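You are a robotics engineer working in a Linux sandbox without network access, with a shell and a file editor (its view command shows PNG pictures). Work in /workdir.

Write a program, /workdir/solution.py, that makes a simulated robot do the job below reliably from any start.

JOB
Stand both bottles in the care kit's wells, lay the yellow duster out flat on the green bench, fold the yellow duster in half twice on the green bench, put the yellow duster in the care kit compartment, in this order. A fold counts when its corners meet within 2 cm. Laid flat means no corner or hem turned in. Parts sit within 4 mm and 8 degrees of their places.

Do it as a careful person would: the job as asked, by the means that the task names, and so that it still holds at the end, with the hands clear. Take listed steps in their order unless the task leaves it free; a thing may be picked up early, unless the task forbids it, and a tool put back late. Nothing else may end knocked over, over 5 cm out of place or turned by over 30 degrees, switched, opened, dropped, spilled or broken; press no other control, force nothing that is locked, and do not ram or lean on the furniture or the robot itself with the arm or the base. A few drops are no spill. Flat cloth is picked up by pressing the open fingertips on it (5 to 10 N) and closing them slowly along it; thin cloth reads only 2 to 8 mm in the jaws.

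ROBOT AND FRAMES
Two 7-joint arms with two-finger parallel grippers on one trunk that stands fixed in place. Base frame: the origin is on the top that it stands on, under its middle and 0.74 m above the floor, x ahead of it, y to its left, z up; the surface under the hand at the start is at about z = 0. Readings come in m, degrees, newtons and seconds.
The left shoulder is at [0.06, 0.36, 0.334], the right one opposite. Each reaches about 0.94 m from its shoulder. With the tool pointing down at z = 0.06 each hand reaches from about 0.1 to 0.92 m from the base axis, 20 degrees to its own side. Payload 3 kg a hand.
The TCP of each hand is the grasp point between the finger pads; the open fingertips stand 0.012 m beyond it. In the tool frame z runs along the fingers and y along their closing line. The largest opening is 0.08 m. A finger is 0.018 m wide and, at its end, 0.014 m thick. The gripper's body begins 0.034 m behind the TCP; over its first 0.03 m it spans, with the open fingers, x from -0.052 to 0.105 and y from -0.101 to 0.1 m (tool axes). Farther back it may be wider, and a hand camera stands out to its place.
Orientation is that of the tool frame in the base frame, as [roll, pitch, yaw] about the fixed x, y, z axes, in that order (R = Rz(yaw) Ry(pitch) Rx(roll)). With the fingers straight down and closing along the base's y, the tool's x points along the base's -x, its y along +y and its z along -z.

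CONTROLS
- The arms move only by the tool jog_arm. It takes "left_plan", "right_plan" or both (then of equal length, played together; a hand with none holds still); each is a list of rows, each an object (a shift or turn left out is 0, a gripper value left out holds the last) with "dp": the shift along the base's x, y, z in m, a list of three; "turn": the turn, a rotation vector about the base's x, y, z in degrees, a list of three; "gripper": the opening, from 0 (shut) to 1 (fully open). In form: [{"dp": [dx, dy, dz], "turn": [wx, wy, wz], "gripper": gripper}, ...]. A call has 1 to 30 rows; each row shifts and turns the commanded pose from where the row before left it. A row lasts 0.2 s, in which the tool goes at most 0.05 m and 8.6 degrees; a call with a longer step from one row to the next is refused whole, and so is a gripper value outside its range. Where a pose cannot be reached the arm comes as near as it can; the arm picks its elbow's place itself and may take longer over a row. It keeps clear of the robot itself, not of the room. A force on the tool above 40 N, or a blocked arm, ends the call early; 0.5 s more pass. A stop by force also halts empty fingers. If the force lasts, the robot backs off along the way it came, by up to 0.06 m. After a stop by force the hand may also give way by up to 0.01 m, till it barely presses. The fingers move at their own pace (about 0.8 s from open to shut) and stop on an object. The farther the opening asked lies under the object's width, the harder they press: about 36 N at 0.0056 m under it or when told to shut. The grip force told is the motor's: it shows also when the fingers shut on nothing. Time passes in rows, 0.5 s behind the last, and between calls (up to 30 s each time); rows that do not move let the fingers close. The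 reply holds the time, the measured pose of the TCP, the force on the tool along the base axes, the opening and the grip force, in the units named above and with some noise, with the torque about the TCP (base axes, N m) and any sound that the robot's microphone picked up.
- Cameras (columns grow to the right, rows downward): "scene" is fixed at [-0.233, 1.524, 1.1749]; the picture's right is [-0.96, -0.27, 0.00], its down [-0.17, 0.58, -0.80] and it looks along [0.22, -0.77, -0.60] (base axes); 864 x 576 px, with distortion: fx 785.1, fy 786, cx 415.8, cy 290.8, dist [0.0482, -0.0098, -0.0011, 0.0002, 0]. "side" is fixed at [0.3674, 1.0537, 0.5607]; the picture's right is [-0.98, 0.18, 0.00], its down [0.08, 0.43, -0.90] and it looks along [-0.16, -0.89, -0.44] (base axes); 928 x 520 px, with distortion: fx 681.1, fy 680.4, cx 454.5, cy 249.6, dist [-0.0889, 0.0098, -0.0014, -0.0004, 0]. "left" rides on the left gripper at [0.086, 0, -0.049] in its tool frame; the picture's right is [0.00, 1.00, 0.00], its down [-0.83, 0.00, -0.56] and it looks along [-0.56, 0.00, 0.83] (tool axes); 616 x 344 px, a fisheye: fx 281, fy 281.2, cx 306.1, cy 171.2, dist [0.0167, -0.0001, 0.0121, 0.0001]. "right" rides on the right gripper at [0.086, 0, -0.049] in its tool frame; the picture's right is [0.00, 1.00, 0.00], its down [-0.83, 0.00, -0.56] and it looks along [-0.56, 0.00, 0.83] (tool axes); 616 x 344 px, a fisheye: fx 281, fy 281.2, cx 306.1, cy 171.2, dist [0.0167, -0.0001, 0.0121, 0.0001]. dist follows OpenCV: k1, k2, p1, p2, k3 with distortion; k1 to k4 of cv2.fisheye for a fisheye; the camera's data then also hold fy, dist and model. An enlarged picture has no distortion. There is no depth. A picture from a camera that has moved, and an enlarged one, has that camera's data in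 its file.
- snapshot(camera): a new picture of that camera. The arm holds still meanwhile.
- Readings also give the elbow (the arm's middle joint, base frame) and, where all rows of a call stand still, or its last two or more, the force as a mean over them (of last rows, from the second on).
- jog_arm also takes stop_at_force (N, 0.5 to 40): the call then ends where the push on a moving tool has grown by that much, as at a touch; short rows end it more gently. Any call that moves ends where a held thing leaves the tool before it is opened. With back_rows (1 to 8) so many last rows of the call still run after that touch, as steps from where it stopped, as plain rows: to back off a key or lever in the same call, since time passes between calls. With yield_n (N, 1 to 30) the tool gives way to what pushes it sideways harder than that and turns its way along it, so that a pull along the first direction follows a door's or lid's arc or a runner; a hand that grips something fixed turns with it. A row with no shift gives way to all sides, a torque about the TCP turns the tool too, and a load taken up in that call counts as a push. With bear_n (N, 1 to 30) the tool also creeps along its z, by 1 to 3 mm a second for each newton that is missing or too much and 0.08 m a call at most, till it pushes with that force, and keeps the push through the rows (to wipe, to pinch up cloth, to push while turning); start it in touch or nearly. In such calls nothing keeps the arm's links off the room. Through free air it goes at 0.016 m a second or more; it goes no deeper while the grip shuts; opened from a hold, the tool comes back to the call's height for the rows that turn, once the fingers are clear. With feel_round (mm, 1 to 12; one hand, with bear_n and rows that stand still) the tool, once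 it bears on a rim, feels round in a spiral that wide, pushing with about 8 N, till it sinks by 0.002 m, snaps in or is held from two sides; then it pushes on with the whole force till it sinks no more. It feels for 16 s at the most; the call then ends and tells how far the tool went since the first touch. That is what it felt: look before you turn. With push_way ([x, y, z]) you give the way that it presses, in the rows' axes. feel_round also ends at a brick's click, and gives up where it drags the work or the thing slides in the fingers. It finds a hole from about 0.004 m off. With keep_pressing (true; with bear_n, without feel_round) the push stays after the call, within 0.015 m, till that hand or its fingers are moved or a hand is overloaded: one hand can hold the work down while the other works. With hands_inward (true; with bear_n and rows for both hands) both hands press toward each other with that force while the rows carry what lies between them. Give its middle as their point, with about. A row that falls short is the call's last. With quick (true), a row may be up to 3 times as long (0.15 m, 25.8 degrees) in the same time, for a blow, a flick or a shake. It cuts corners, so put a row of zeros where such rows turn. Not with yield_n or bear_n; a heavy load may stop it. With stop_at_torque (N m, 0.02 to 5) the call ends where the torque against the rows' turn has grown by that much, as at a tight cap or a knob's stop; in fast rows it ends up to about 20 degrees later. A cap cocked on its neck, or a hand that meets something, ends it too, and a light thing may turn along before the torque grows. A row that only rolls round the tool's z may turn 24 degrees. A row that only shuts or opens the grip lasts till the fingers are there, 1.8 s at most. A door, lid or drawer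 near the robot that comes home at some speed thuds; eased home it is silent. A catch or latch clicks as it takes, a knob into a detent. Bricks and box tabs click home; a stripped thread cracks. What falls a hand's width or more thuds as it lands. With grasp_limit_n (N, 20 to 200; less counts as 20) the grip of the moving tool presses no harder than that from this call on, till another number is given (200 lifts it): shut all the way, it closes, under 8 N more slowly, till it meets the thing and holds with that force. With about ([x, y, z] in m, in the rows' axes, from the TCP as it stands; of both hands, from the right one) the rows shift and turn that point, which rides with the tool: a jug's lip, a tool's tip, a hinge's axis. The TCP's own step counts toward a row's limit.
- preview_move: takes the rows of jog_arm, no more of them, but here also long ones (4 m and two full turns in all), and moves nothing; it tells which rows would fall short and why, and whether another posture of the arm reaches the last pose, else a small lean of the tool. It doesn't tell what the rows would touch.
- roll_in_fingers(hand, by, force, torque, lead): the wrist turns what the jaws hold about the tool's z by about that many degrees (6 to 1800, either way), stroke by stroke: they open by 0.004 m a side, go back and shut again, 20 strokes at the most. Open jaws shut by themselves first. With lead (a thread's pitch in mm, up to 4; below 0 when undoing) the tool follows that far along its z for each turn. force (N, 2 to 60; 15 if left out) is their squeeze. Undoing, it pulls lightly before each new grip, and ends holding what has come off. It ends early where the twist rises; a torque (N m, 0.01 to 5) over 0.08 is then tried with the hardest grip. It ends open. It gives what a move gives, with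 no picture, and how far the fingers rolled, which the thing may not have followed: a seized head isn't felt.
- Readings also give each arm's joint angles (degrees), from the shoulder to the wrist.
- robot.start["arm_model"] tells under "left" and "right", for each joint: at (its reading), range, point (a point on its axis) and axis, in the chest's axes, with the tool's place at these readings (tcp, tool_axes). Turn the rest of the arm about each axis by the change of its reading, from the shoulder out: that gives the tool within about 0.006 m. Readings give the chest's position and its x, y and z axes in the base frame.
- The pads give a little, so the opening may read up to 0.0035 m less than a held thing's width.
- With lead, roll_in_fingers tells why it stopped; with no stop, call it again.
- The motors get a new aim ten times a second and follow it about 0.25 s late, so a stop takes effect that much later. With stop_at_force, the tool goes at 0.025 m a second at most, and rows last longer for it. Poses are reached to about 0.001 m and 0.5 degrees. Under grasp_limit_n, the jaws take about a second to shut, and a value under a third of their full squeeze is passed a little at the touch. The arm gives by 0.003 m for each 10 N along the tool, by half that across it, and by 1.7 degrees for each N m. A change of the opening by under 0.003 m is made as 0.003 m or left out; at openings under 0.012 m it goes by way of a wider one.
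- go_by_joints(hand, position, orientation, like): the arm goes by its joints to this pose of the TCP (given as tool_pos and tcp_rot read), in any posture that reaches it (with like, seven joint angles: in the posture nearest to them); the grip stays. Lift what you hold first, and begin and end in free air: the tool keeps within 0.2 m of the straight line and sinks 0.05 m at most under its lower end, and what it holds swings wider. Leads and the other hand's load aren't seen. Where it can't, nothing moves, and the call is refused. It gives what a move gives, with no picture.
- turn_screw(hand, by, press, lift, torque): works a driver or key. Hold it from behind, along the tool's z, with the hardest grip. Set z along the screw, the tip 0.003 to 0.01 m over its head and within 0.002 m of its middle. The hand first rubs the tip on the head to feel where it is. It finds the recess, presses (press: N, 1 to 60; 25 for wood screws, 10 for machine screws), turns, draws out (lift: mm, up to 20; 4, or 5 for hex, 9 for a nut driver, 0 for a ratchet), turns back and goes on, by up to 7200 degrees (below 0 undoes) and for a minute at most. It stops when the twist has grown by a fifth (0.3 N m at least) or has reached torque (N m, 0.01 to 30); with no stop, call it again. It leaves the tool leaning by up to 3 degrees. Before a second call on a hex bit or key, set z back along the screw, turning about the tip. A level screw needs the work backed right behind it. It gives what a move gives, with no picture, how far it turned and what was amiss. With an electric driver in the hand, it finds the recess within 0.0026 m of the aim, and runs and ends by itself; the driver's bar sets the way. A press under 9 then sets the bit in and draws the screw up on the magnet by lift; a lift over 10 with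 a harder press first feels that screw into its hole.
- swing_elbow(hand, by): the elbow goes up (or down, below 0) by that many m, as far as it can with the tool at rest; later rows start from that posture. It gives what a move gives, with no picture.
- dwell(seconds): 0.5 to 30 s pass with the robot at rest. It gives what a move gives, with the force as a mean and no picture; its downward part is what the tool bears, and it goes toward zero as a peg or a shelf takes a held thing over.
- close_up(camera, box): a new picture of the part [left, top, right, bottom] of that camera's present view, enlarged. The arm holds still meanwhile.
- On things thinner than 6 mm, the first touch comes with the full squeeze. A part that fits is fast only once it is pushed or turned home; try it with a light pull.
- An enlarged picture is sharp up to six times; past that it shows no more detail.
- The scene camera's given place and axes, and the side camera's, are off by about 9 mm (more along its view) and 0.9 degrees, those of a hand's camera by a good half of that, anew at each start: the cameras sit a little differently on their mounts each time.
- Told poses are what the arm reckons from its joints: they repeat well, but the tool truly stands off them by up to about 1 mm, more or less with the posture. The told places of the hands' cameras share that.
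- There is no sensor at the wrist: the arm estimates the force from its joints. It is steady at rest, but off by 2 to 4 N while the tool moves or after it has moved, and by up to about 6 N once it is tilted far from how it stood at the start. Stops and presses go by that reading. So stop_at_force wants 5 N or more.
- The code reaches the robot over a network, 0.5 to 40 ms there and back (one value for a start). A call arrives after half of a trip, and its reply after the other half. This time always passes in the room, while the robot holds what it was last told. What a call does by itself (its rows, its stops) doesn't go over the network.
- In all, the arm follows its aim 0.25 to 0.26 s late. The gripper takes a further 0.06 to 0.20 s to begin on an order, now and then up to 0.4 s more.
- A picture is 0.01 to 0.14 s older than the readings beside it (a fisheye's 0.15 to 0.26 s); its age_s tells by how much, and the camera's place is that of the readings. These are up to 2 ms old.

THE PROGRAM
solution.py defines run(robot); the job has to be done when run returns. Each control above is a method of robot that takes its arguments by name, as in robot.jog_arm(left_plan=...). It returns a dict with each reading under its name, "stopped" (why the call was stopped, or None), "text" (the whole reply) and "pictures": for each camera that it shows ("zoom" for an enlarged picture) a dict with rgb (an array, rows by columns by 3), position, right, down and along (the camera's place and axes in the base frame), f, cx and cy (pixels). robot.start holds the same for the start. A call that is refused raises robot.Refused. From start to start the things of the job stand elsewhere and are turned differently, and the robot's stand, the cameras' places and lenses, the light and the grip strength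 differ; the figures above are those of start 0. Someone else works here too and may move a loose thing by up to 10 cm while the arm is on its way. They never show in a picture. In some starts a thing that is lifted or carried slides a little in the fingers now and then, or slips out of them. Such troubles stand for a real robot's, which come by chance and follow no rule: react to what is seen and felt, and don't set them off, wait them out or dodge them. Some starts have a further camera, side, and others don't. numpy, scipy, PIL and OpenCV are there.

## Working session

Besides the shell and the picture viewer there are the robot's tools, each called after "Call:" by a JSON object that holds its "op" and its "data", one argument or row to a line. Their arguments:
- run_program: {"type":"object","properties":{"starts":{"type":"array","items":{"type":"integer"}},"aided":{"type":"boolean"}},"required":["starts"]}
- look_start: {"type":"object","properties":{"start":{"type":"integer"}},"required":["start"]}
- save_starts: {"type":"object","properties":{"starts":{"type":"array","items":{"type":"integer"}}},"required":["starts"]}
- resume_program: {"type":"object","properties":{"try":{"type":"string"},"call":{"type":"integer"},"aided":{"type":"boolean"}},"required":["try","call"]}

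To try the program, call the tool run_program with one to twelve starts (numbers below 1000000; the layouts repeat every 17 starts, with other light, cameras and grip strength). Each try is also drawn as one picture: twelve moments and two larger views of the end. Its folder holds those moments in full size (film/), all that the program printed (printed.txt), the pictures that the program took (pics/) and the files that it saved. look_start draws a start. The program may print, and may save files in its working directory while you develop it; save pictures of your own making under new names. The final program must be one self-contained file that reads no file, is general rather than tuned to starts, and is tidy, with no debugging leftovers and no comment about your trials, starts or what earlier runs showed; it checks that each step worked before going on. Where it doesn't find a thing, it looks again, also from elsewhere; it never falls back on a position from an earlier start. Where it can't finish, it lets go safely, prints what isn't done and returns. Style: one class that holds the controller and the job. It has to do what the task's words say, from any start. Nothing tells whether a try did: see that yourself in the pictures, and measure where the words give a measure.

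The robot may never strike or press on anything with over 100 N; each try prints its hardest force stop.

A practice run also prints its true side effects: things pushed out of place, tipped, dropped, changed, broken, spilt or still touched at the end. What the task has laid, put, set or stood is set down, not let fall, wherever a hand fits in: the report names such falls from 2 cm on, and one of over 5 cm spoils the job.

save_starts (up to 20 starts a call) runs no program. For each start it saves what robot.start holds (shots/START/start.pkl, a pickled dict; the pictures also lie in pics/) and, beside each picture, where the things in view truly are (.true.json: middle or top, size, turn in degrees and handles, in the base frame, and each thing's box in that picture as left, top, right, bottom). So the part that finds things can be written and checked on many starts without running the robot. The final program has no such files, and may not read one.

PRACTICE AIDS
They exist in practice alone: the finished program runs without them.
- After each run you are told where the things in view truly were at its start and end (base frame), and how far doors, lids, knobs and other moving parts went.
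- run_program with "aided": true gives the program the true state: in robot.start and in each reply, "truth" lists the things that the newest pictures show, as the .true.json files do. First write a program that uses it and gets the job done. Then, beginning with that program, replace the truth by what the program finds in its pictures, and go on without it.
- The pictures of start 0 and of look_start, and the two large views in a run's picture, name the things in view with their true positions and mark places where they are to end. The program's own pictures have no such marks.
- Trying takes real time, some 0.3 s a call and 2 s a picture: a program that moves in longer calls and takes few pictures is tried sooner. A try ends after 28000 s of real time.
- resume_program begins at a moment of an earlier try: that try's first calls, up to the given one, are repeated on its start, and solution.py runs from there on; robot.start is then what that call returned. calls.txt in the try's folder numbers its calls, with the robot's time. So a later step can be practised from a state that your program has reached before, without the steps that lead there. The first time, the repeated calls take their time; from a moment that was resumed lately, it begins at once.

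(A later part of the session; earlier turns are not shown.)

View /workdir/tmp/sc0.png

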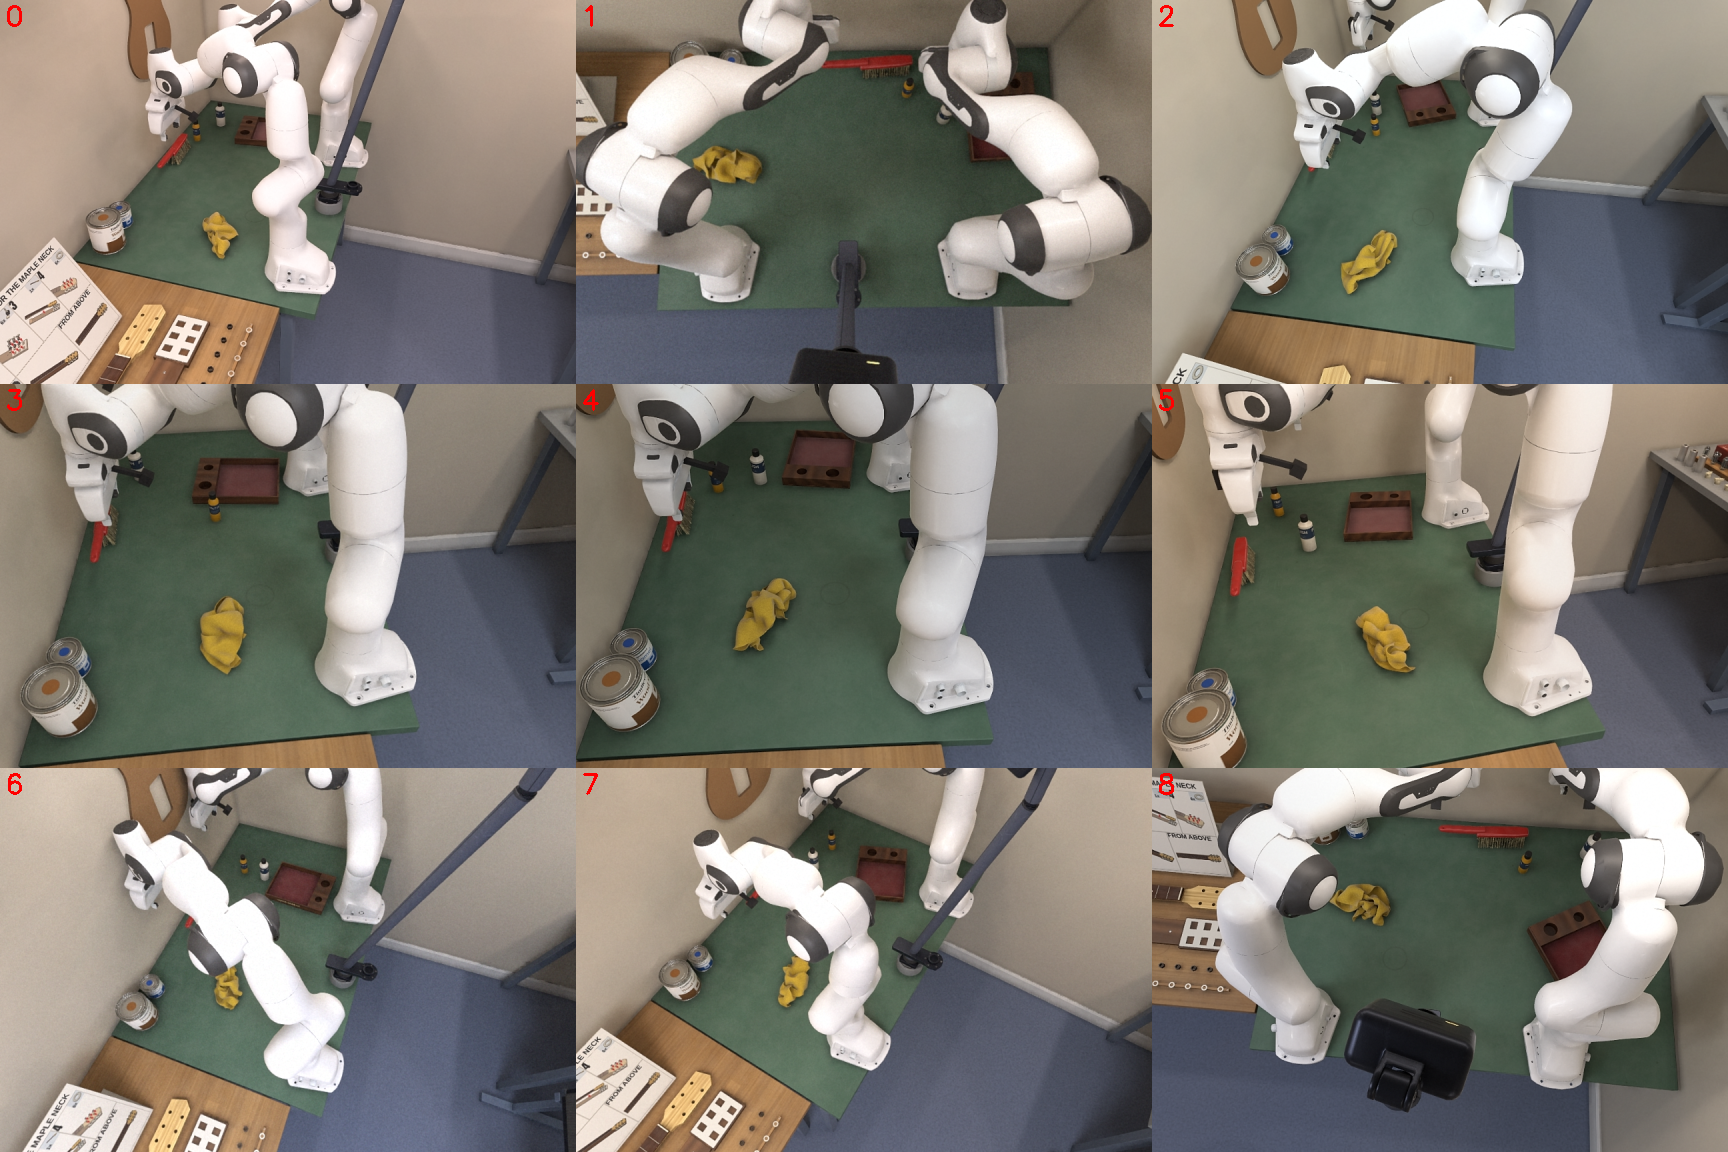

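View /workdir/tmp/sc1.png

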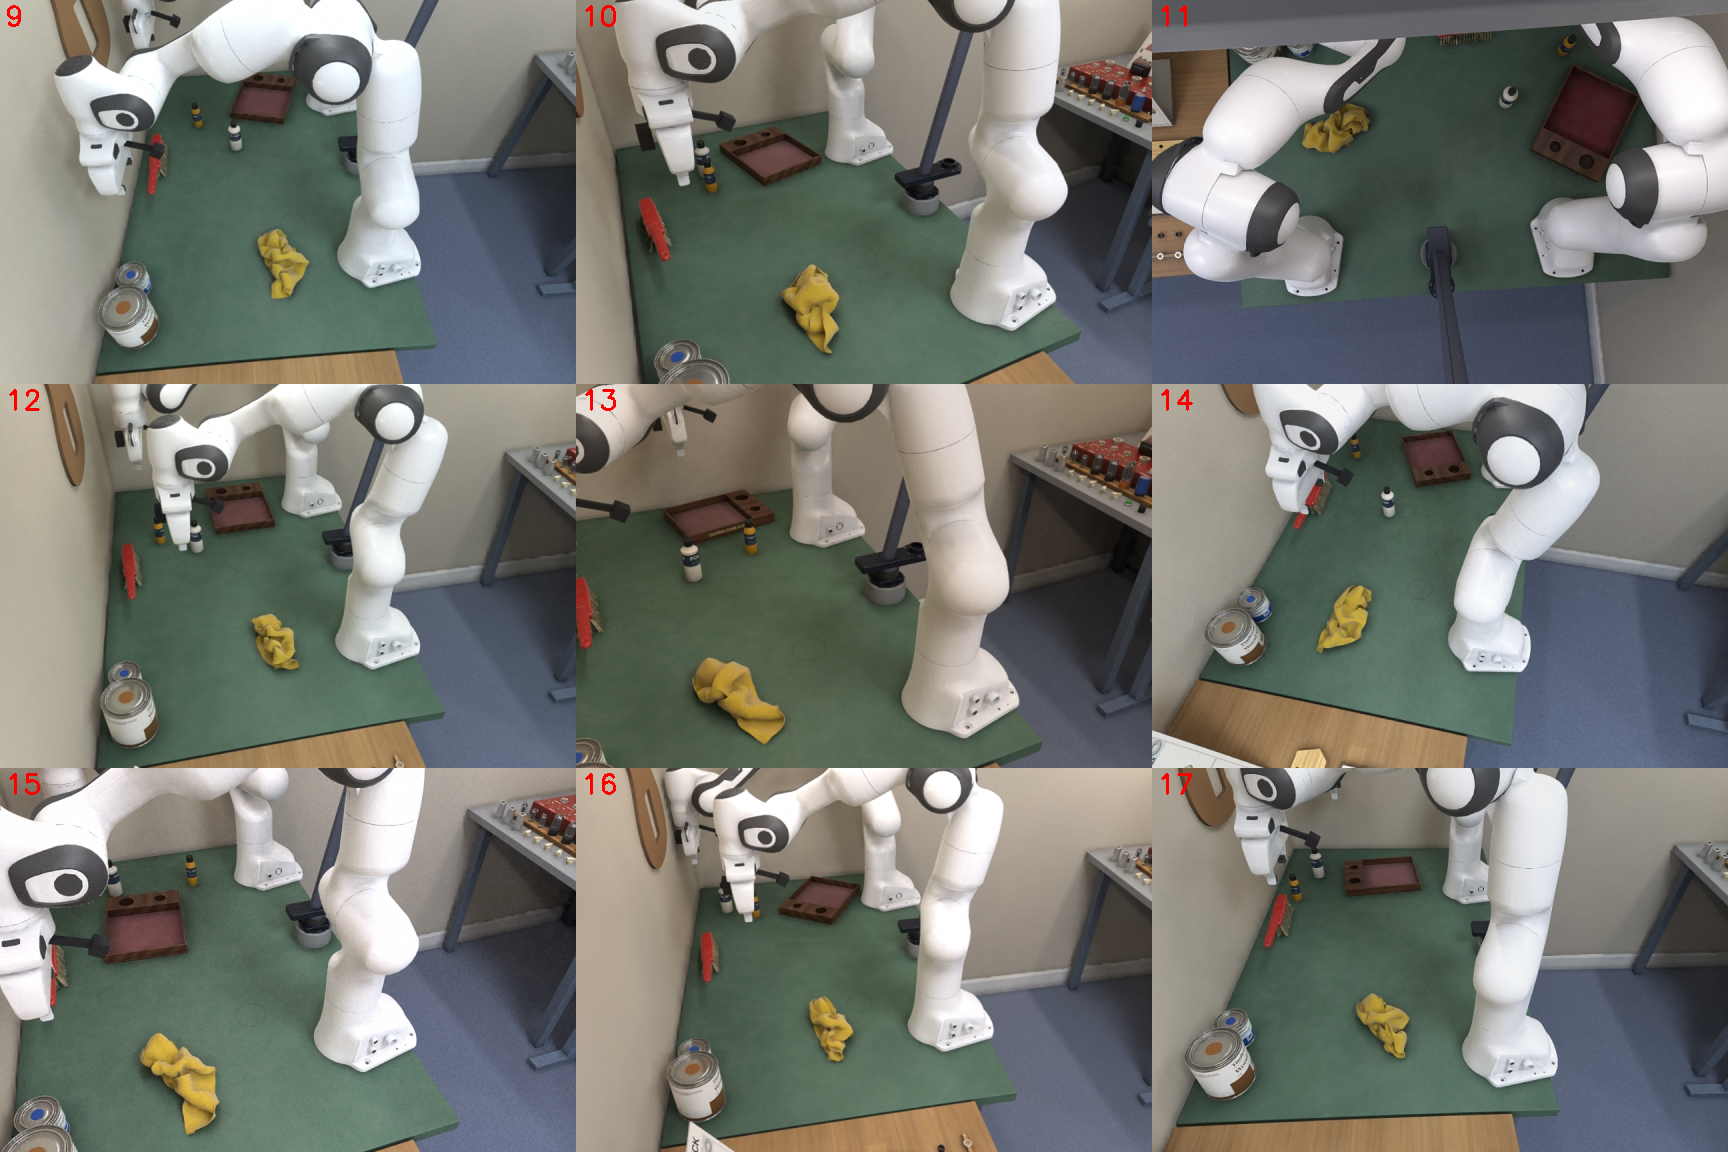

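```bash
cd /workdir; mkdir -p dev; cat > dev/base0.py <<'EOF'
import time, pickle
import numpy as np, cv2
from scipy.spatial.transform import Rotation as Rot

def down(yaw=0.0, pitch=0.0, roll=0.0):
    """fingers down; yaw 0: closing along y, camera toward the robot; pitch>0 swings the fingertips toward the camera side"""
    return Rot.from_euler('z', yaw, degrees=True) * Rot.from_euler('y', pitch, degrees=True) * Rot.from_euler('x', roll, degrees=True) * Rot.from_euler('xyz', [180, 0, 180], degrees=True)

class Base:
    def __init__(self, robot):
        self.robot = robot
        self.s = robot.start
        self.n = 0
    def pos(self, h): return np.array(self.s[h + '_tool_pos'], float)
    def rot(self, h): return Rot.from_euler('xyz', self.s[h + '_tcp_rot'], degrees=True)
    def jog(self, **kw):
        t = time.time()
        self.s = self.robot.jog_arm(**kw)
        return self.s
    def show(self, tag, h=None):
        s = self.s
        for h in ([h] if h else ['left', 'right']):
            print(f"[{tag}] t={s['clock']:.1f} {h} p={s[h+'_tool_pos']} r={s[h+'_tcp_rot']} F={s[h+'_wrist_force']} o={s[h+'_opening']} g={s[h+'_finger_force']} q={s[h+'_joint angles']} stop={s['stopped']}")
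    def move(self, step=0.04, turn=8.0, grip=None, **kw):
        goals = {h: kw.pop(h) for h in ('left', 'right') if h in kw}
        d = {}
        n = 1
        for h, (p, r) in goals.items():
            dp = np.zeros(3) if p is None else np.array(p, float) - self.pos(h)
            dr = np.zeros(3) if r is None else (r * self.rot(h).inv()).as_rotvec(degrees=True)
            d[h] = (dp, dr)
            n = max(n, int(np.ceil(np.linalg.norm(dp) / step)), int(np.ceil(np.linalg.norm(dr) / turn)))
        left = n
        while left > 0:
            k = min(left, 30)
            plans = {}
            for h, (dp, dr) in d.items():
                row = {'dp': (dp / n).tolist(), 'turn': (dr / n).tolist()}
                if grip is not None: row['gripper'] = grip
                plans[h + '_plan'] = [dict(row) for _ in range(k)]
            self.jog(**plans, **kw)
            left -= k
            if self.s['stopped']: break
        return self.s
    def grip(self, h, v, rows=1, **kw):
        return self.jog(**{h + '_plan': [{'gripper': v}] * rows}, **kw)
    def snap(self, cam):
        r = self.robot.snapshot(camera=cam)
        self.tr(r)
        return r['pictures'][cam]
    def tr(self, r):
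        for t in r.get('truth') or []:
            if isinstance(t, dict) and t.get('name') == 'yellow duster':
                print('   truth', t); self.cloth = t; break
EOF
cat dev/base0.py > solution.py; cat >> solution.py <<'EOF'

def run(robot):
    b = Base(robot)
    print(type(robot.start.get('truth')), robot.start.get('truth'))
    t0 = time.time()
    b.move(left=([0.25, 0.27, 0.25], down(0, 34)), right=([0.30, -0.42, 0.25], down(0, 30)))
    print(time.time() - t0, b.s['text'], list(b.s.keys()), list(b.s['pictures']))
    b.snap('left'); b.snap('right')
    print(time.time() - t0)
    r = robot.close_up(camera='left', box=[200, 40, 420, 260])
    print(r['text'], {k: (v if k != 'rgb' else v.shape) for k, v in r['pictures']['zoom'].items()})
    r = robot.close_up(camera='right', box=[150, 0, 450, 300])
    print(r['text'], {k: (v if k != 'rgb' else v.shape) for k, v in r['pictures']['zoom'].items()})
    print(time.time() - t0)
    b.move(left=([0.33, 0.27, 0.12], down(0, 0)))
    b.show('above', 'left')
    b.move(left=([0.33, 0.27, 0.025], down(0, 0)), stop_at_force=8)
    b.show('down', 'left')
    b.grip('left', 0.0)
    b.show('shut', 'left')
    print(time.time() - t0)
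    b.move(left=([0.38, 0.1, 0.45], down(0, 0)))
    b.show('lift', 'left')
    print(time.time() - t0)
    b.snap('side'); b.snap('left')
    b.move(right=([0.38, -0.2, 0.3], down(90, -40)))
    b.show('look', 'right')
    b.snap('right')
    print(time.time() - t0)
    robot.dwell(seconds=5)
    print(time.time() - t0)
EOF
```

```text
(no output)
```

Call:
{"op": "run_program", "data": {
  "starts": [0],
  "aided": true
}}

```text
start 0: the program ran to its end; ended at 24 s after 14 calls; force stops 0; side effects: ck cloth is still touched; picture: runs/002_start0/film.png
truly, at the start (base frame, m): wooden care kit middle [0.361, -0.444, 0.015], turned 8.0 degrees; white polish bottle middle [0.601, -0.467, 0.057], turned -153.0 degrees; yellow oil bottle middle [0.651, -0.308, 0.049], turned -116.0 degrees; yellow duster middle [0.328, 0.271, 0.024], its own corners [[0.287, 0.256, 0.001], [0.364, 0.195, 0.001], [0.307, 0.247, 0.004], [0.271, 0.355, 0.001]], 15% lying open; green bench top [0.338, -0.09, 0.0], turned 90.0 degrees; care kit compartment top [0.33, -0.448, 0.005], turned 8.0 degrees; small enamel tin middle [0.675, 0.3, 0.036], turned -120.0 degrees; hand brush middle [0.67, -0.11, 0.039], turned -86.0 degrees; wood stain tin middle [0.66, 0.41, 0.059], turned -80.0 degrees
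truly, at the end (base frame, m): wooden care kit middle [0.361, -0.444, 0.015], turned 8.0 degrees; white polish bottle middle [0.601, -0.467, 0.057], turned -153.0 degrees; yellow oil bottle middle [0.651, -0.308, 0.049], turned -116.0 degrees; yellow duster middle [0.378, 0.099, 0.418], its own corners [[0.343, 0.086, 0.429], [0.44, 0.061, 0.348], [0.349, 0.084, 0.403], [0.361, 0.116, 0.306]], 9% lying open; green bench top [0.338, -0.09, 0.0], turned 90.0 degrees; care kit compartment top [0.33, -0.448, 0.005], turned 8.0 degrees; hand brush middle [0.67, -0.11, 0.039], turned -86.0 degrees
355, 0.001]], 'lies_open': 0.15}
4.985773324966431
2.47 times; it has an f, cx and cy of its own {'position': array([0.2066, 0.2696, 0.3377]), 'right': array([1.3e-03, 1.0e+00, 6.0e-04]), 'down': array([ 1.    , -0.0013,  0.0058]), 'along': array([ 5.8e-03,  6.0e-04, -1.0e+00]), 'f': 692.9, 'cx': 295.8, 'cy': 372.5, 'age_s': 0.176, 'rgb': (616, 616, 3)}
1.62 times; it has an f, cx and cy of its own {'position': array([ 0.2498, -0.4197,  0.3347]), 'right': array([-0.0019,  1.    , -0.0013]), 'down': array([0.9974, 0.002 , 0.0724]), 'along': array([ 0.0724, -0.0011, -0.9974]), 'f': 454.7, 'cx': 323.3, 'cy': 360.1, 'age_s': 0.186, 'rgb': (616, 616, 3)}
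7.483405828475952
[above] t=4.7 left p=[0.33, 0.2702, 0.1205] r=[-179.9, -0.5, -179.9] F=[-0.8, -0.4, 1.3] o=0.0799 g=0.1 q=[-24.0, -24.1, 57.3, 173.6, 46.9, 28.5, -12.3] stop=None
[down] t=9.7 left p=[0.3301, 0.2695, 0.0248] r=[179.9, 0.4, 179.8] F=[0.2, -0.2, 0.8] o=0.0799 g=0.0 q=[-76.0, -35.7, 120.5, 162.5, 94.8, 30.0, -45.6] stop=None
[shut] t=12.6 left p=[0.3302, 0.2701, 0.0273] r=[-179.9, 0.4, 179.8] F=[-1.1, -0.7, 10.5] o=0.0104 g=32.6 q=[-75.5, -35.2, 119.7, 162.9, 94.3, 29.9, -45.6] stop=None
30.006967782974243
[lift] t=15.5 left p=[0.38, 0.0996, 0.447] r=[179.6, -0.3, -180.0] F=[0.5, 0.6, -0.4] o=0.01 g=30.4 q=[-30.6, -48.5, 49.2, 125.9, 34.2, 90.7, 7.2] stop=None
46.74300408363342
   truth {'name': 'yellow duster', 'centre': [0.378, 0.099, 0.418], 'corners': [[0.301, 0.07, 0.433], [0.44, 0.062, 0.407], [0.426, 0.107, 0.464], [0.311, 0.129, 0.344]], 'top_z': 0.483, 'own_corners': [[0.343, 0.086, 0.429], [0.44, 0.068, 0.347], [0.349, 0.086, 0.404], [0.366, 0.119, 0.307]], 'lies_open': 0.09}
   truth {'name': 'yellow duster', 'centre': [0.378, 0.099, 0.418], 'corners': [[0.301, 0.07, 0.433], [0.44, 0.062, 0.407], [0.426, 0.107, 0.464], [0.311, 0.13, 0.344]], 'top_z': 0.483, 'own_corners': [[0.343, 0.086, 0.429], [0.44, 0.069, 0.348], [0.349, 0.086, 0.403], [0.364, 0.118, 0.307]], 'lies_open': 0.09}
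[look] t=18.9 right p=[0.3803, -0.1998, 0.3008] r=[179.6, 40.0, -90.0] F=[0.6, 0.8, -3.4] o=0.0799 g=0.1 q=[43.0, -41.6, -31.4, 164.3, 26.4, 44.1, -91.5] stop=None
   truth {'name': 'yellow duster', 'centre': [0.378, 0.099, 0.418], 'corners': [[0.301, 0.07, 0.433], [0.441, 0.06, 0.392], [0.426, 0.107, 0.464], [0.311, 0.129, 0.344]], 'top_z': 0.482, 'own_corners': [[0.343, 0.086, 0.429], [0.44, 0.06, 0.348], [0.349, 0.084, 0.403], [0.361, 0.116, 0.306]], 'lies_open': 0.09}
67.40377640724182
81.70306015014648
```

```bash
cd /workdir; ls runs runs/002_start0 runs/002_start0/*/; cat runs/002_start0/calls.txt; head -c 5000 runs/002_start0/printed.txt
```

```text
runs:
002_start0

runs/002_start0:
calls.txt
film
film.png
pics
printed.txt
solution.py

runs/002_start0/film/:
00_0s.png
01_0s.png
02_10s.png
03_10s.png
04_10s.png
05_15s.png
06_15s.png
07_24s.png
08_24s.png
09_24s.png
10_24s.png
11_24s.png

runs/002_start0/pics/:
000_left.json
000_left.png
000_right.json
000_right.png
000_scene.json
000_scene.png
000_side.json
000_side.png
002_left.json
002_left.png
003_right.json
003_right.png
004_zoom.json
004_zoom.png
005_zoom.json
005_zoom.png
012_side.json
012_side.png
013_left.json
013_left.png
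015_right.json
015_right.png
1 2.4 s jog_arm
2 2.4 s snapshot
3 2.4 s snapshot
4 2.4 s close_up
5 2.4 s close_up
6 4.7 s jog_arm
7 9.7 s jog_arm
8 12.6 s jog_arm
9 15.5 s jog_arm
10 15.5 s snapshot
11 15.5 s snapshot
12 18.9 s jog_arm
13 18.9 s snapshot
14 24.4 s dwell
<class 'list'> [{'name': 'wooden care kit', 'centre': [0.361, -0.444, 0.015], 'size': [0.27, 0.21, 0.03], 'yaw': 8.0, 'tilt': 0, 'foot_top_z': [0.0, 0.03]}, {'name': 'white polish bottle', 'centre': [0.601, -0.467, 0.057], 'size': [0.04, 0.04, 0.113], 'yaw': -153.0, 'tilt': 0, 'foot_top_z': [0.0, 0.113]}, {'name': 'yellow oil bottle', 'centre': [0.651, -0.308, 0.049], 'size': [0.03, 0.03, 0.098], 'yaw': -116.0, 'tilt': 0, 'foot_top_z': [0.0, 0.098]}, {'name': 'yellow duster', 'centre': [0.328, 0.271, 0.024], 'corners': [[0.257, 0.263, 0.016], [0.348, 0.193, 0.023], [0.395, 0.231, 0.014], [0.287, 0.371, 0.001]], 'top_z': 0.067, 'own_corners': [[0.287, 0.256, 0.001], [0.364, 0.195, 0.001], [0.307, 0.247, 0.004], [0.271, 0.355, 0.001]], 'lies_open': 0.15}, {'name': 'green bench', 'top': [0.338, -0.09, 0.0], 'size': [1.18, 0.785], 'yaw': 90.0}, {'name': 'care kit compartment', 'top': [0.33, -0.448, 0.005], 'size': [0.196, 0.2], 'yaw': 8.0}, {'name': 'small enamel tin', 'centre': [0.675, 0.3, 0.036], 'size': [0.074, 0.074, 0.072], 'yaw': -120.0, 'tilt': 0, 'foot_top_z': [0.0, 0.072]}, {'name': 'hand brush', 'centre': [0.67, -0.11, 0.039], 'size': [0.284, 0.036, 0.078], 'yaw': -86.0, 'tilt': 0, 'foot_top_z': [0.0, 0.078], 'handles': [[0.664, -0.025, 0.063]]}, {'name': 'wood stain tin', 'centre': [0.66, 0.41, 0.059], 'size': [0.108, 0.108, 0.118], 'yaw': -80.0, 'tilt': 0, 'foot_top_z': [0.0, 0.118]}]
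1.717677354812622 clock: 2.4
left_tool_pos: [0.2499, 0.2698, 0.25]
left_tcp_rot: [-180.0, -33.8, 180.0]
left_wrist_force: [2.2, -0.2, -0.1]
left_torque: [-0.1, -0.04, 0.16]
left_opening: 0.0799
left_finger_force: 0.1
left_joint angles: [17.3, -34.1, -0.6, 162.2, 9.0, 84.5, 13.4]
left_elbow: [-0.043, 0.3929, 0.6419]
right_tool_pos: [0.2995, -0.4201, 0.2501]
right_tcp_rot: [180.0, -29.7, 179.8]
right_wrist_force: [1.3, 0.1, -1.2]
right_torque: [0.01, 0.13, 0.06]
right_opening: 0.0799
right_finger_force: 0.0
right_joint angles: [-6.0, -28.8, -4.3, 157.7, -6.6, 80.6, -6.2]
right_elbow: [-0.02, -0.3579, 0.6513]
left joints allow a turn about the tool's z of: [290.0, -140.0]
right joints allow a turn about the tool's z of: [190.0, -260.0]
chest position: [-0.0001, 0.0001, 0.3339]
chest axes: [[1.0, 0.0001, 0.0], [-0.0001, 1.0, 0.0], [0.0, 0.0, 1.0]] ['stopped', 'text', 'clock', 'left_tool_pos', 'left_tcp_rot', 'left_wrist_force', 'left_torque', 'left_opening', 'left_finger_force', 'left_joint angles', 'left_elbow', 'right_tool_pos', 'right_tcp_rot', 'right_wrist_force', 'right_torque', 'right_opening', 'right_finger_force', 'right_joint angles', 'right_elbow', "left joints allow a turn about the tool's z of", "right joints allow a turn about the tool's z of", 'chest position', 'chest axes', 'truth', 'pictures'] []
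   truth {'name': 'yellow duster', 'centre': [0.328, 0.271, 0.024], 'corners': [[0.257, 0.263, 0.016], [0.348, 0.193, 0.023], [0.395, 0.231, 0.014], [0.287, 0.371, 0.001]], 'top_z': 0.067, 'own_corners': [[0.287, 0.256, 0.001], [0.364, 0.195, 0.001], [0.307, 0.247, 0.004], [0.271, 0.355, 0.001]], 'lies_open': 0.15}
   truth {'name': 'yellow duster', 'centre': [0.328, 0.271, 0.024], 'corners': [[0.257, 0.263, 0.016], [0.348, 0.193, 0.023], [0.395, 0.231, 0.014], [0.287, 0.371, 0.001]], 'top_z': 0.067, 'own_corners': [[0.287, 0.256, 0.001], [0.364, 0.195, 0.001], [0.307, 0.247, 0.004], [0.271, 0.355, 0.001]], 'lies_open': 0.15}
4.985773324966431
2.47 times; it has an f, cx and cy of its own {'position': array([0.2066, 0.2696, 0.3377]), 'right': array([1.3e-03, 1.0e+00, 6.0e-04]), 'down': array([ 1.    , -0.0013,  0.0058]), 'along': array([ 5.8e-03,  6.0e-04, -1.0e+00]), 'f': 692.9, 'cx': 295.8, 'cy': 372.5, 'age_s': 0.176, 'rgb': (616, 616, 3)}
1.62 times; it has an f, cx and cy of its own {'position': array([ 0.2498, -0.4197,  0.3347]), 'right': array([-0.0019,  1.    , -0.0013]), 'down': array([0.9974, 0.002 , 0.0724]), 'along': array([ 0.0724, -0.0011, -0.9974]), 'f': 454.7, 'cx': 323.3, 'cy': 360.1, 'age_s': 0.186, 'rgb': (616, 616, 3)}
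7.483405828475952
[above] t=4.7 left p=[0.33, 0.2702, 0.1205] r=[-179.9, -0.5, -179.9] F=[-0.8, -0.4, 1.3] o=0.0799 g=0.1 q=[-24.0, -24.1, 57.3, 173.6, 46.9, 28.5, -12.3] stop=None
[down] t=9.7 left p=[0.3301, 0.2695, 0.0248] r=[179.9, 0.4, 179.8] F=[0.2, -0.2, 0.8] o=0.0799 g=0.0 q=[-76.0, -35.7, 120.5, 162.5, 94.8, 30.0, -45.6] stop=None
[shut] t=12.6 left p=[0.3302, 0.2701, 0.0273] r=[-179.9, 0.4, 179.8] F=[-1.1, -0.7, 10.5] o=0.0104 g=32.6 q=[-75.5, -35.2, 119.7, 162.9, 94.3, 29.9, -45.6] stop=None
30.006967782974243
[lift] t=15.5 left p=[0.38, 0.0996, 0.447] r=[179.6, -0.3, -180.0] F=[0.5, 0.6, -0.4] o=0.01 g=30.4 q=[-30.6, -48.5, 49.2, 125.9, 34.2, 90.7, 7.2] stop=None
46.74300408363342
   truth {'name': 'yellow duster', 'centre': [0.378, 0.099, 0.418], 'corners': [[0.301, 0.07, 0.433], [0.44, 0.062, 0.407], [0.426, 0.107, 0.464], [0.311, 0.129, 0.344]], 'top_z': 0.483, 'own_corners': [[0.343, 0.086, 0.429], [0.44, 0.068, 0.347], [0.349, 0.086, 0.404], [0.366, 0.119, 0.307]
```

View /workdir/runs/002_start0/film.png

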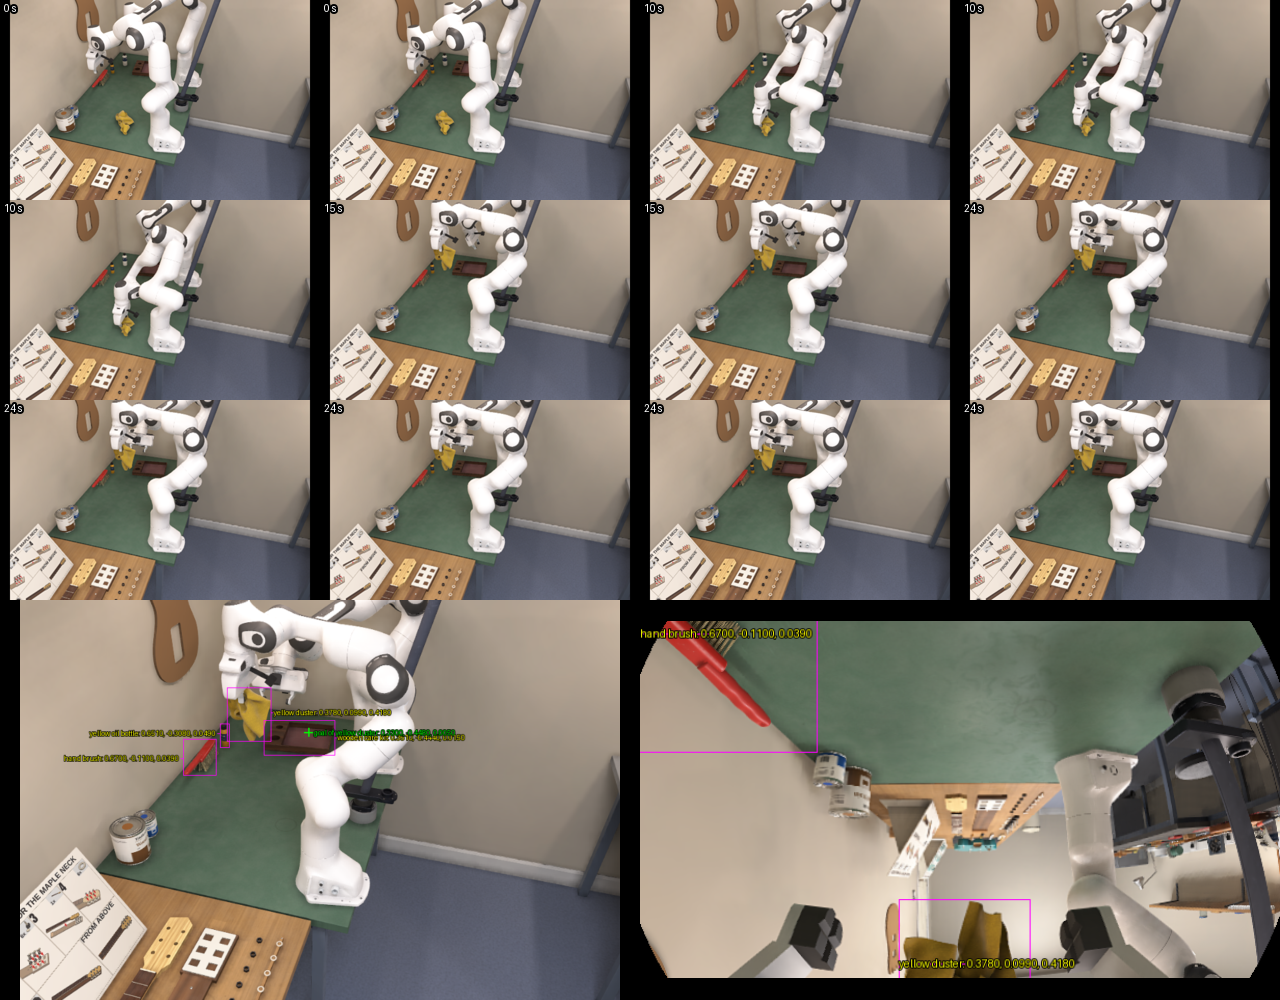

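```bash
cd /workdir/runs/002_start0/pics; python3 -c "
import cv2,numpy as np
a=np.hstack([cv2.imread('004_zoom.png'),cv2.imread('005_zoom.png')])
b=np.hstack([cv2.imread('002_left.png'),cv2.imread('003_right.png')])
c=np.hstack([cv2.imread('013_left.png'),cv2.imread('012_side.png')[:344,:616]])
cv2.imwrite('/workdir/tmp/a.png',np.vstack([a,b,c]))"
```

```text
(no output)
```

View /workdir/tmp/a.png

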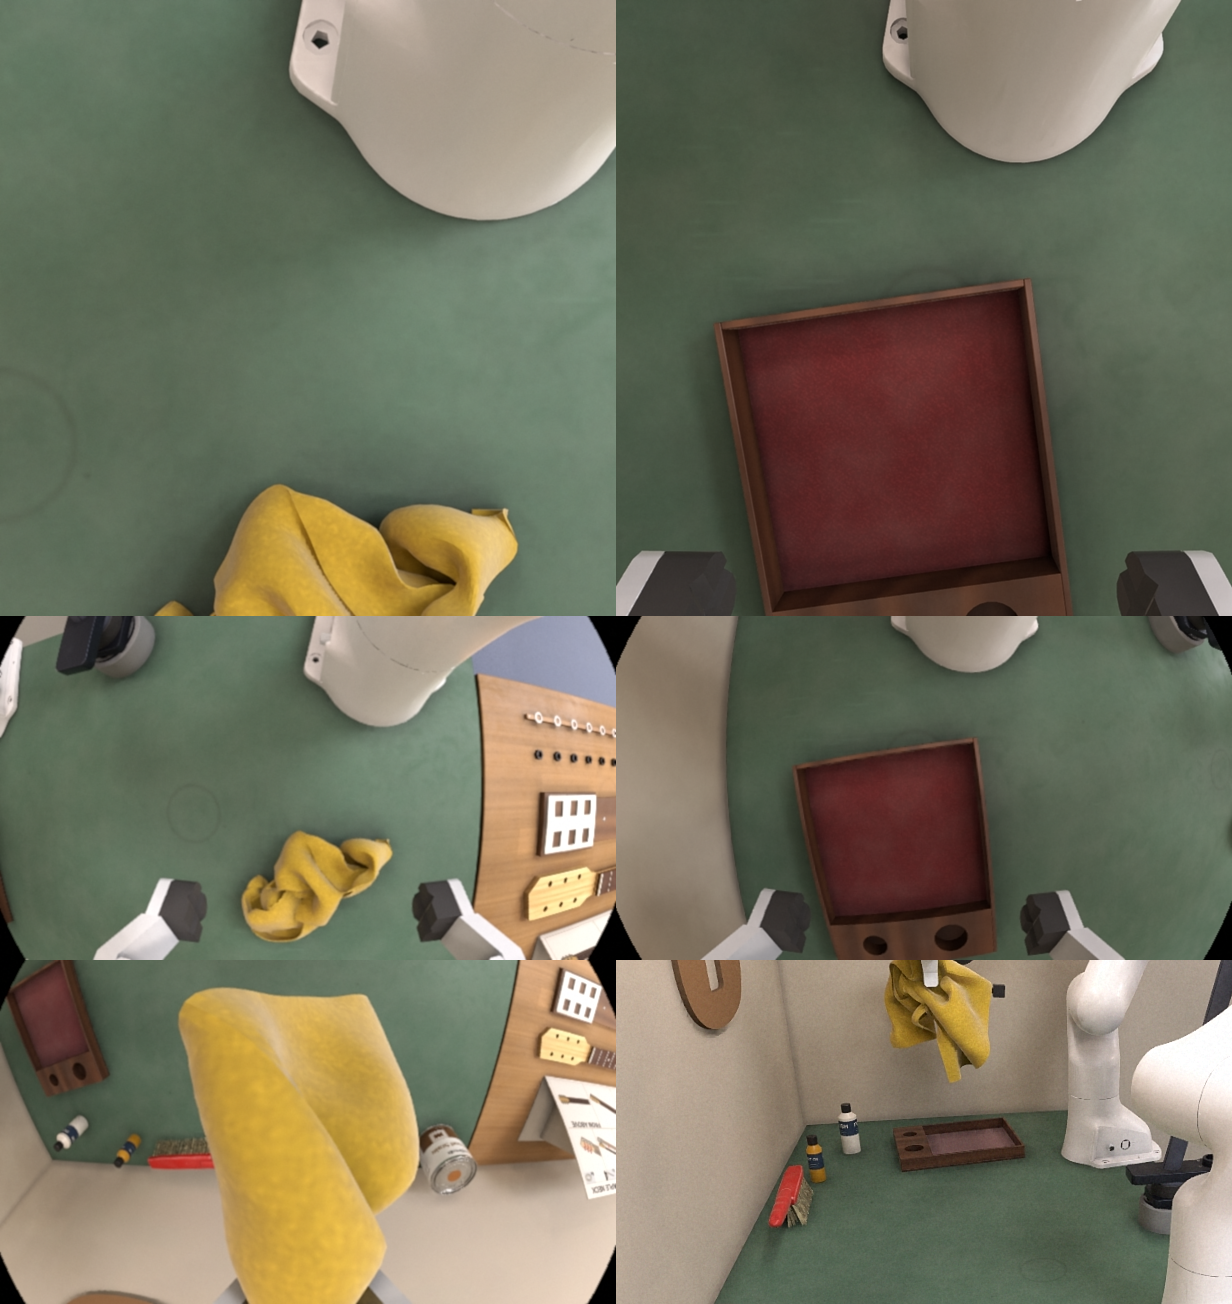

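```bash
cd /workdir; cat > dev/base1.py <<'EOF'
import time, pickle
import numpy as np, cv2
from scipy.spatial.transform import Rotation as Rot
np.set_printoptions(precision=3, suppress=True)

def down(yaw=0.0, pitch=0.0, roll=0.0):
    return Rot.from_euler('z', yaw, degrees=True) * Rot.from_euler('y', pitch, degrees=True) * Rot.from_euler('x', roll, degrees=True) * Rot.from_euler('xyz', [180, 0, 180], degrees=True)

class Base:
    def __init__(self, robot):
        self.robot = robot
        self.s = robot.start
        self.t0 = time.time()
        self.tr(robot.start)
    def pos(self, h): return np.array(self.s[h + '_tool_pos'], float)
    def rot(self, h): return Rot.from_euler('xyz', self.s[h + '_tcp_rot'], degrees=True)
    def jog(self, **kw):
        self.s = self.robot.jog_arm(**kw)
        if self.s['stopped']: print('STOPPED', self.s['stopped'])
        return self.s
    def show(self, tag, h=None):
        s = self.s
        for h in ([h] if h else ['left', 'right']):
            print(f"[{tag}] rt={time.time()-self.t0:.0f} t={s['clock']:.1f} {h} p={s[h+'_tool_pos']} r={s[h+'_tcp_rot']} F={s[h+'_wrist_force']} o={s[h+'_opening']} g={s[h+'_finger_force']} q={np.round(s[h+'_joint angles']).astype(int).tolist()}")
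    def path(self, *legs, step=0.045, turn=8.0, **kw):
        """legs: dicts {hand: (pos, rot, grip)}, optional 'step', 'rows'"""
        hands = [h for h in ('left', 'right') if any(h in l for l in legs)]
        cur = {h: (self.pos(h), self.rot(h)) for h in hands}
        plans = {h: [] for h in hands}
        for leg in legs:
            d = {}; n = leg.get('rows', 1)
            for h in hands:
                p, r, g = (tuple(leg.get(h, ())) + (None,) * 3)[:3]
                p = cur[h][0] if p is None else np.array(p, float)
                r = cur[h][1] if r is None else r
                d[h] = (p - cur[h][0], (r * cur[h][1].inv()).as_rotvec(degrees=True), g)
                cur[h] = (p, r)
                n = max(n, int(np.ceil(np.linalg.norm(d[h][0]) / leg.get('step', step))), int(np.ceil(np.linalg.norm(d[h][1]) / turn)))
            for h in hands:
                row = {'dp': (d[h][0] / n).tolist(), 'turn': (d[h][1] / n).tolist()}
                if d[h][2] is not None: row['gripper'] = d[h][2]
                plans[h] += [dict(row) for _ in range(n)]
        for i in range(0, len(plans[hands[0]]), 30):
            self.jog(**{h + '_plan': plans[h][i:i + 30] for h in hands}, **kw)
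            if self.s['stopped']: break
        return self.s
    def move(self, step=0.045, turn=8.0, **kw):
        leg = {h: kw.pop(h) for h in ('left', 'right', 'rows') if h in kw}
        return self.path(leg, step=step, turn=turn, **kw)
    def pinch(self, hands, force=7, wait=3, rows=5):
        plans = {}
        for h in hands:
            o = self.s[h + '_opening'] / 0.08
            plans[h + '_plan'] = [{}] * wait + [{'gripper': float(max(0, min(1, o * (1 - (i + 1) / rows))))} for i in range(rows)]
        return self.jog(**plans, bear_n=force)
    def snap(self, cam):
        r = self.robot.snapshot(camera=cam)
        self.tr(r)
        return r['pictures'][cam]
    def zoom(self, cam, box):
        r = self.robot.close_up(camera=cam, box=box)
        self.tr(r)
        return r['pictures']['zoom']
    def tr(self, r):
        for t in r.get('truth') or []:
            if t.get('name') == 'yellow duster':
                self.cloth = t; self.C = np.array(t['own_corners'])
                print('   truth', t['own_corners'], 'open', t['lies_open'], 'top', t['top_z'], 'sides', np.linalg.norm(self.C - np.roll(self.C, 1, 0), axis=1)); break
EOF
cat dev/base1.py > solution.py; cat >> solution.py <<'EOF'

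def run(robot):
    b = Base(robot)
    C = b.C
    u = C[1, :2] - C[3, :2]; u /= np.linalg.norm(u)
    yaw = np.degrees(np.arctan2(-u[1], -u[0]))   # closing across the heap's long way
    yaw -= 180
    g = C[3, :2] + 0.012 * u
    print('yaw', yaw)
    b.path({'left': ([0.45, 0.25, 0.28],), 'right': ([0.45, -0.3, 0.3],)}, {'left': ([g[0] + .05, g[1], 0.15], down(yaw), 0.6)}, {'left': ([*g, 0.08],)}, {'left': ([*g, 0.016],), 'step': 0.025})
    b.show('down', 'left')
    b.snap('left')
    b.pinch(['left'])
    b.show('pinch', 'left')
    b.snap('left')
    b.path({'left': ([g[0], g[1], 0.1],)}, {'left': ([0.38, 0.05, 0.55], down(-90)), 'right': ([0.38, -0.35, 0.35], down(90, -40))})
    b.show('lift')
    b.snap('right'); b.snap('side')
    low = b.C[:, 2].min()
    ln = 0.55 - low
    b.path({'left': ([0.38, -0.05, ln + 0.02],)}, {'left': ([0.38, -0.05 + ln, 0.025],), 'step': 0.03}, {'left': (None, None, 0.6)}, {'left': ([0.38, -0.05 + ln, 0.1],)}, {'left': ([0.42, 0.15, 0.3], down(0, 25), 1.0)})
    b.show('laid', 'left')
    b.snap('left')
    b.zoom('left', [130, 0, 480, 300])
    C = b.C
    u = C[1, :2] - C[3, :2]; u /= np.linalg.norm(u)
    gl = C[3, :2] + 0.012 * u; gr = C[1, :2] - 0.012 * u
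    b.path({'left': ([*gl, 0.1], down(-90), 0.5), 'right': ([*gr, 0.2], down(90), 0.5)}, {'left': ([*gl, 0.016],), 'right': ([*gr, 0.016],), 'step': 0.03})
    b.show('down')
    b.pinch(['left', 'right'])
    b.show('pinch')
    m = (gl + gr) / 2; d = np.linalg.norm(gl - gr)
    b.path({'left': ([0.3, m[1] + d / 2, 0.3],), 'right': ([0.3, m[1] - d / 2, 0.3],)})
    b.show('lift')
    b.snap('side'); b.snap('scene')
    b.path({'left': ([0.25, m[1] + d / 2, 0.22],), 'right': ([0.25, m[1] - d / 2, 0.22],)},
           {'left': ([0.48, m[1] + d / 2, 0.03],), 'right': ([0.48, m[1] - d / 2, 0.03],), 'step': 0.03},
           {'left': (None, None, 0.5), 'right': (None, None, 0.5)},
           {'left': ([0.48, m[1] + d / 2, 0.12],), 'right': ([0.48, m[1] - d / 2, 0.12],)})
    b.path({'left': ([0.42, 0.15, 0.3], down(0, 25), 1.0), 'right': ([0.42, -0.3, 0.3], down(0))})
    b.snap('left')
    b.zoom('left', [130, 0, 480, 300])
    b.show('end')
EOF
```

```text
(no output)
```

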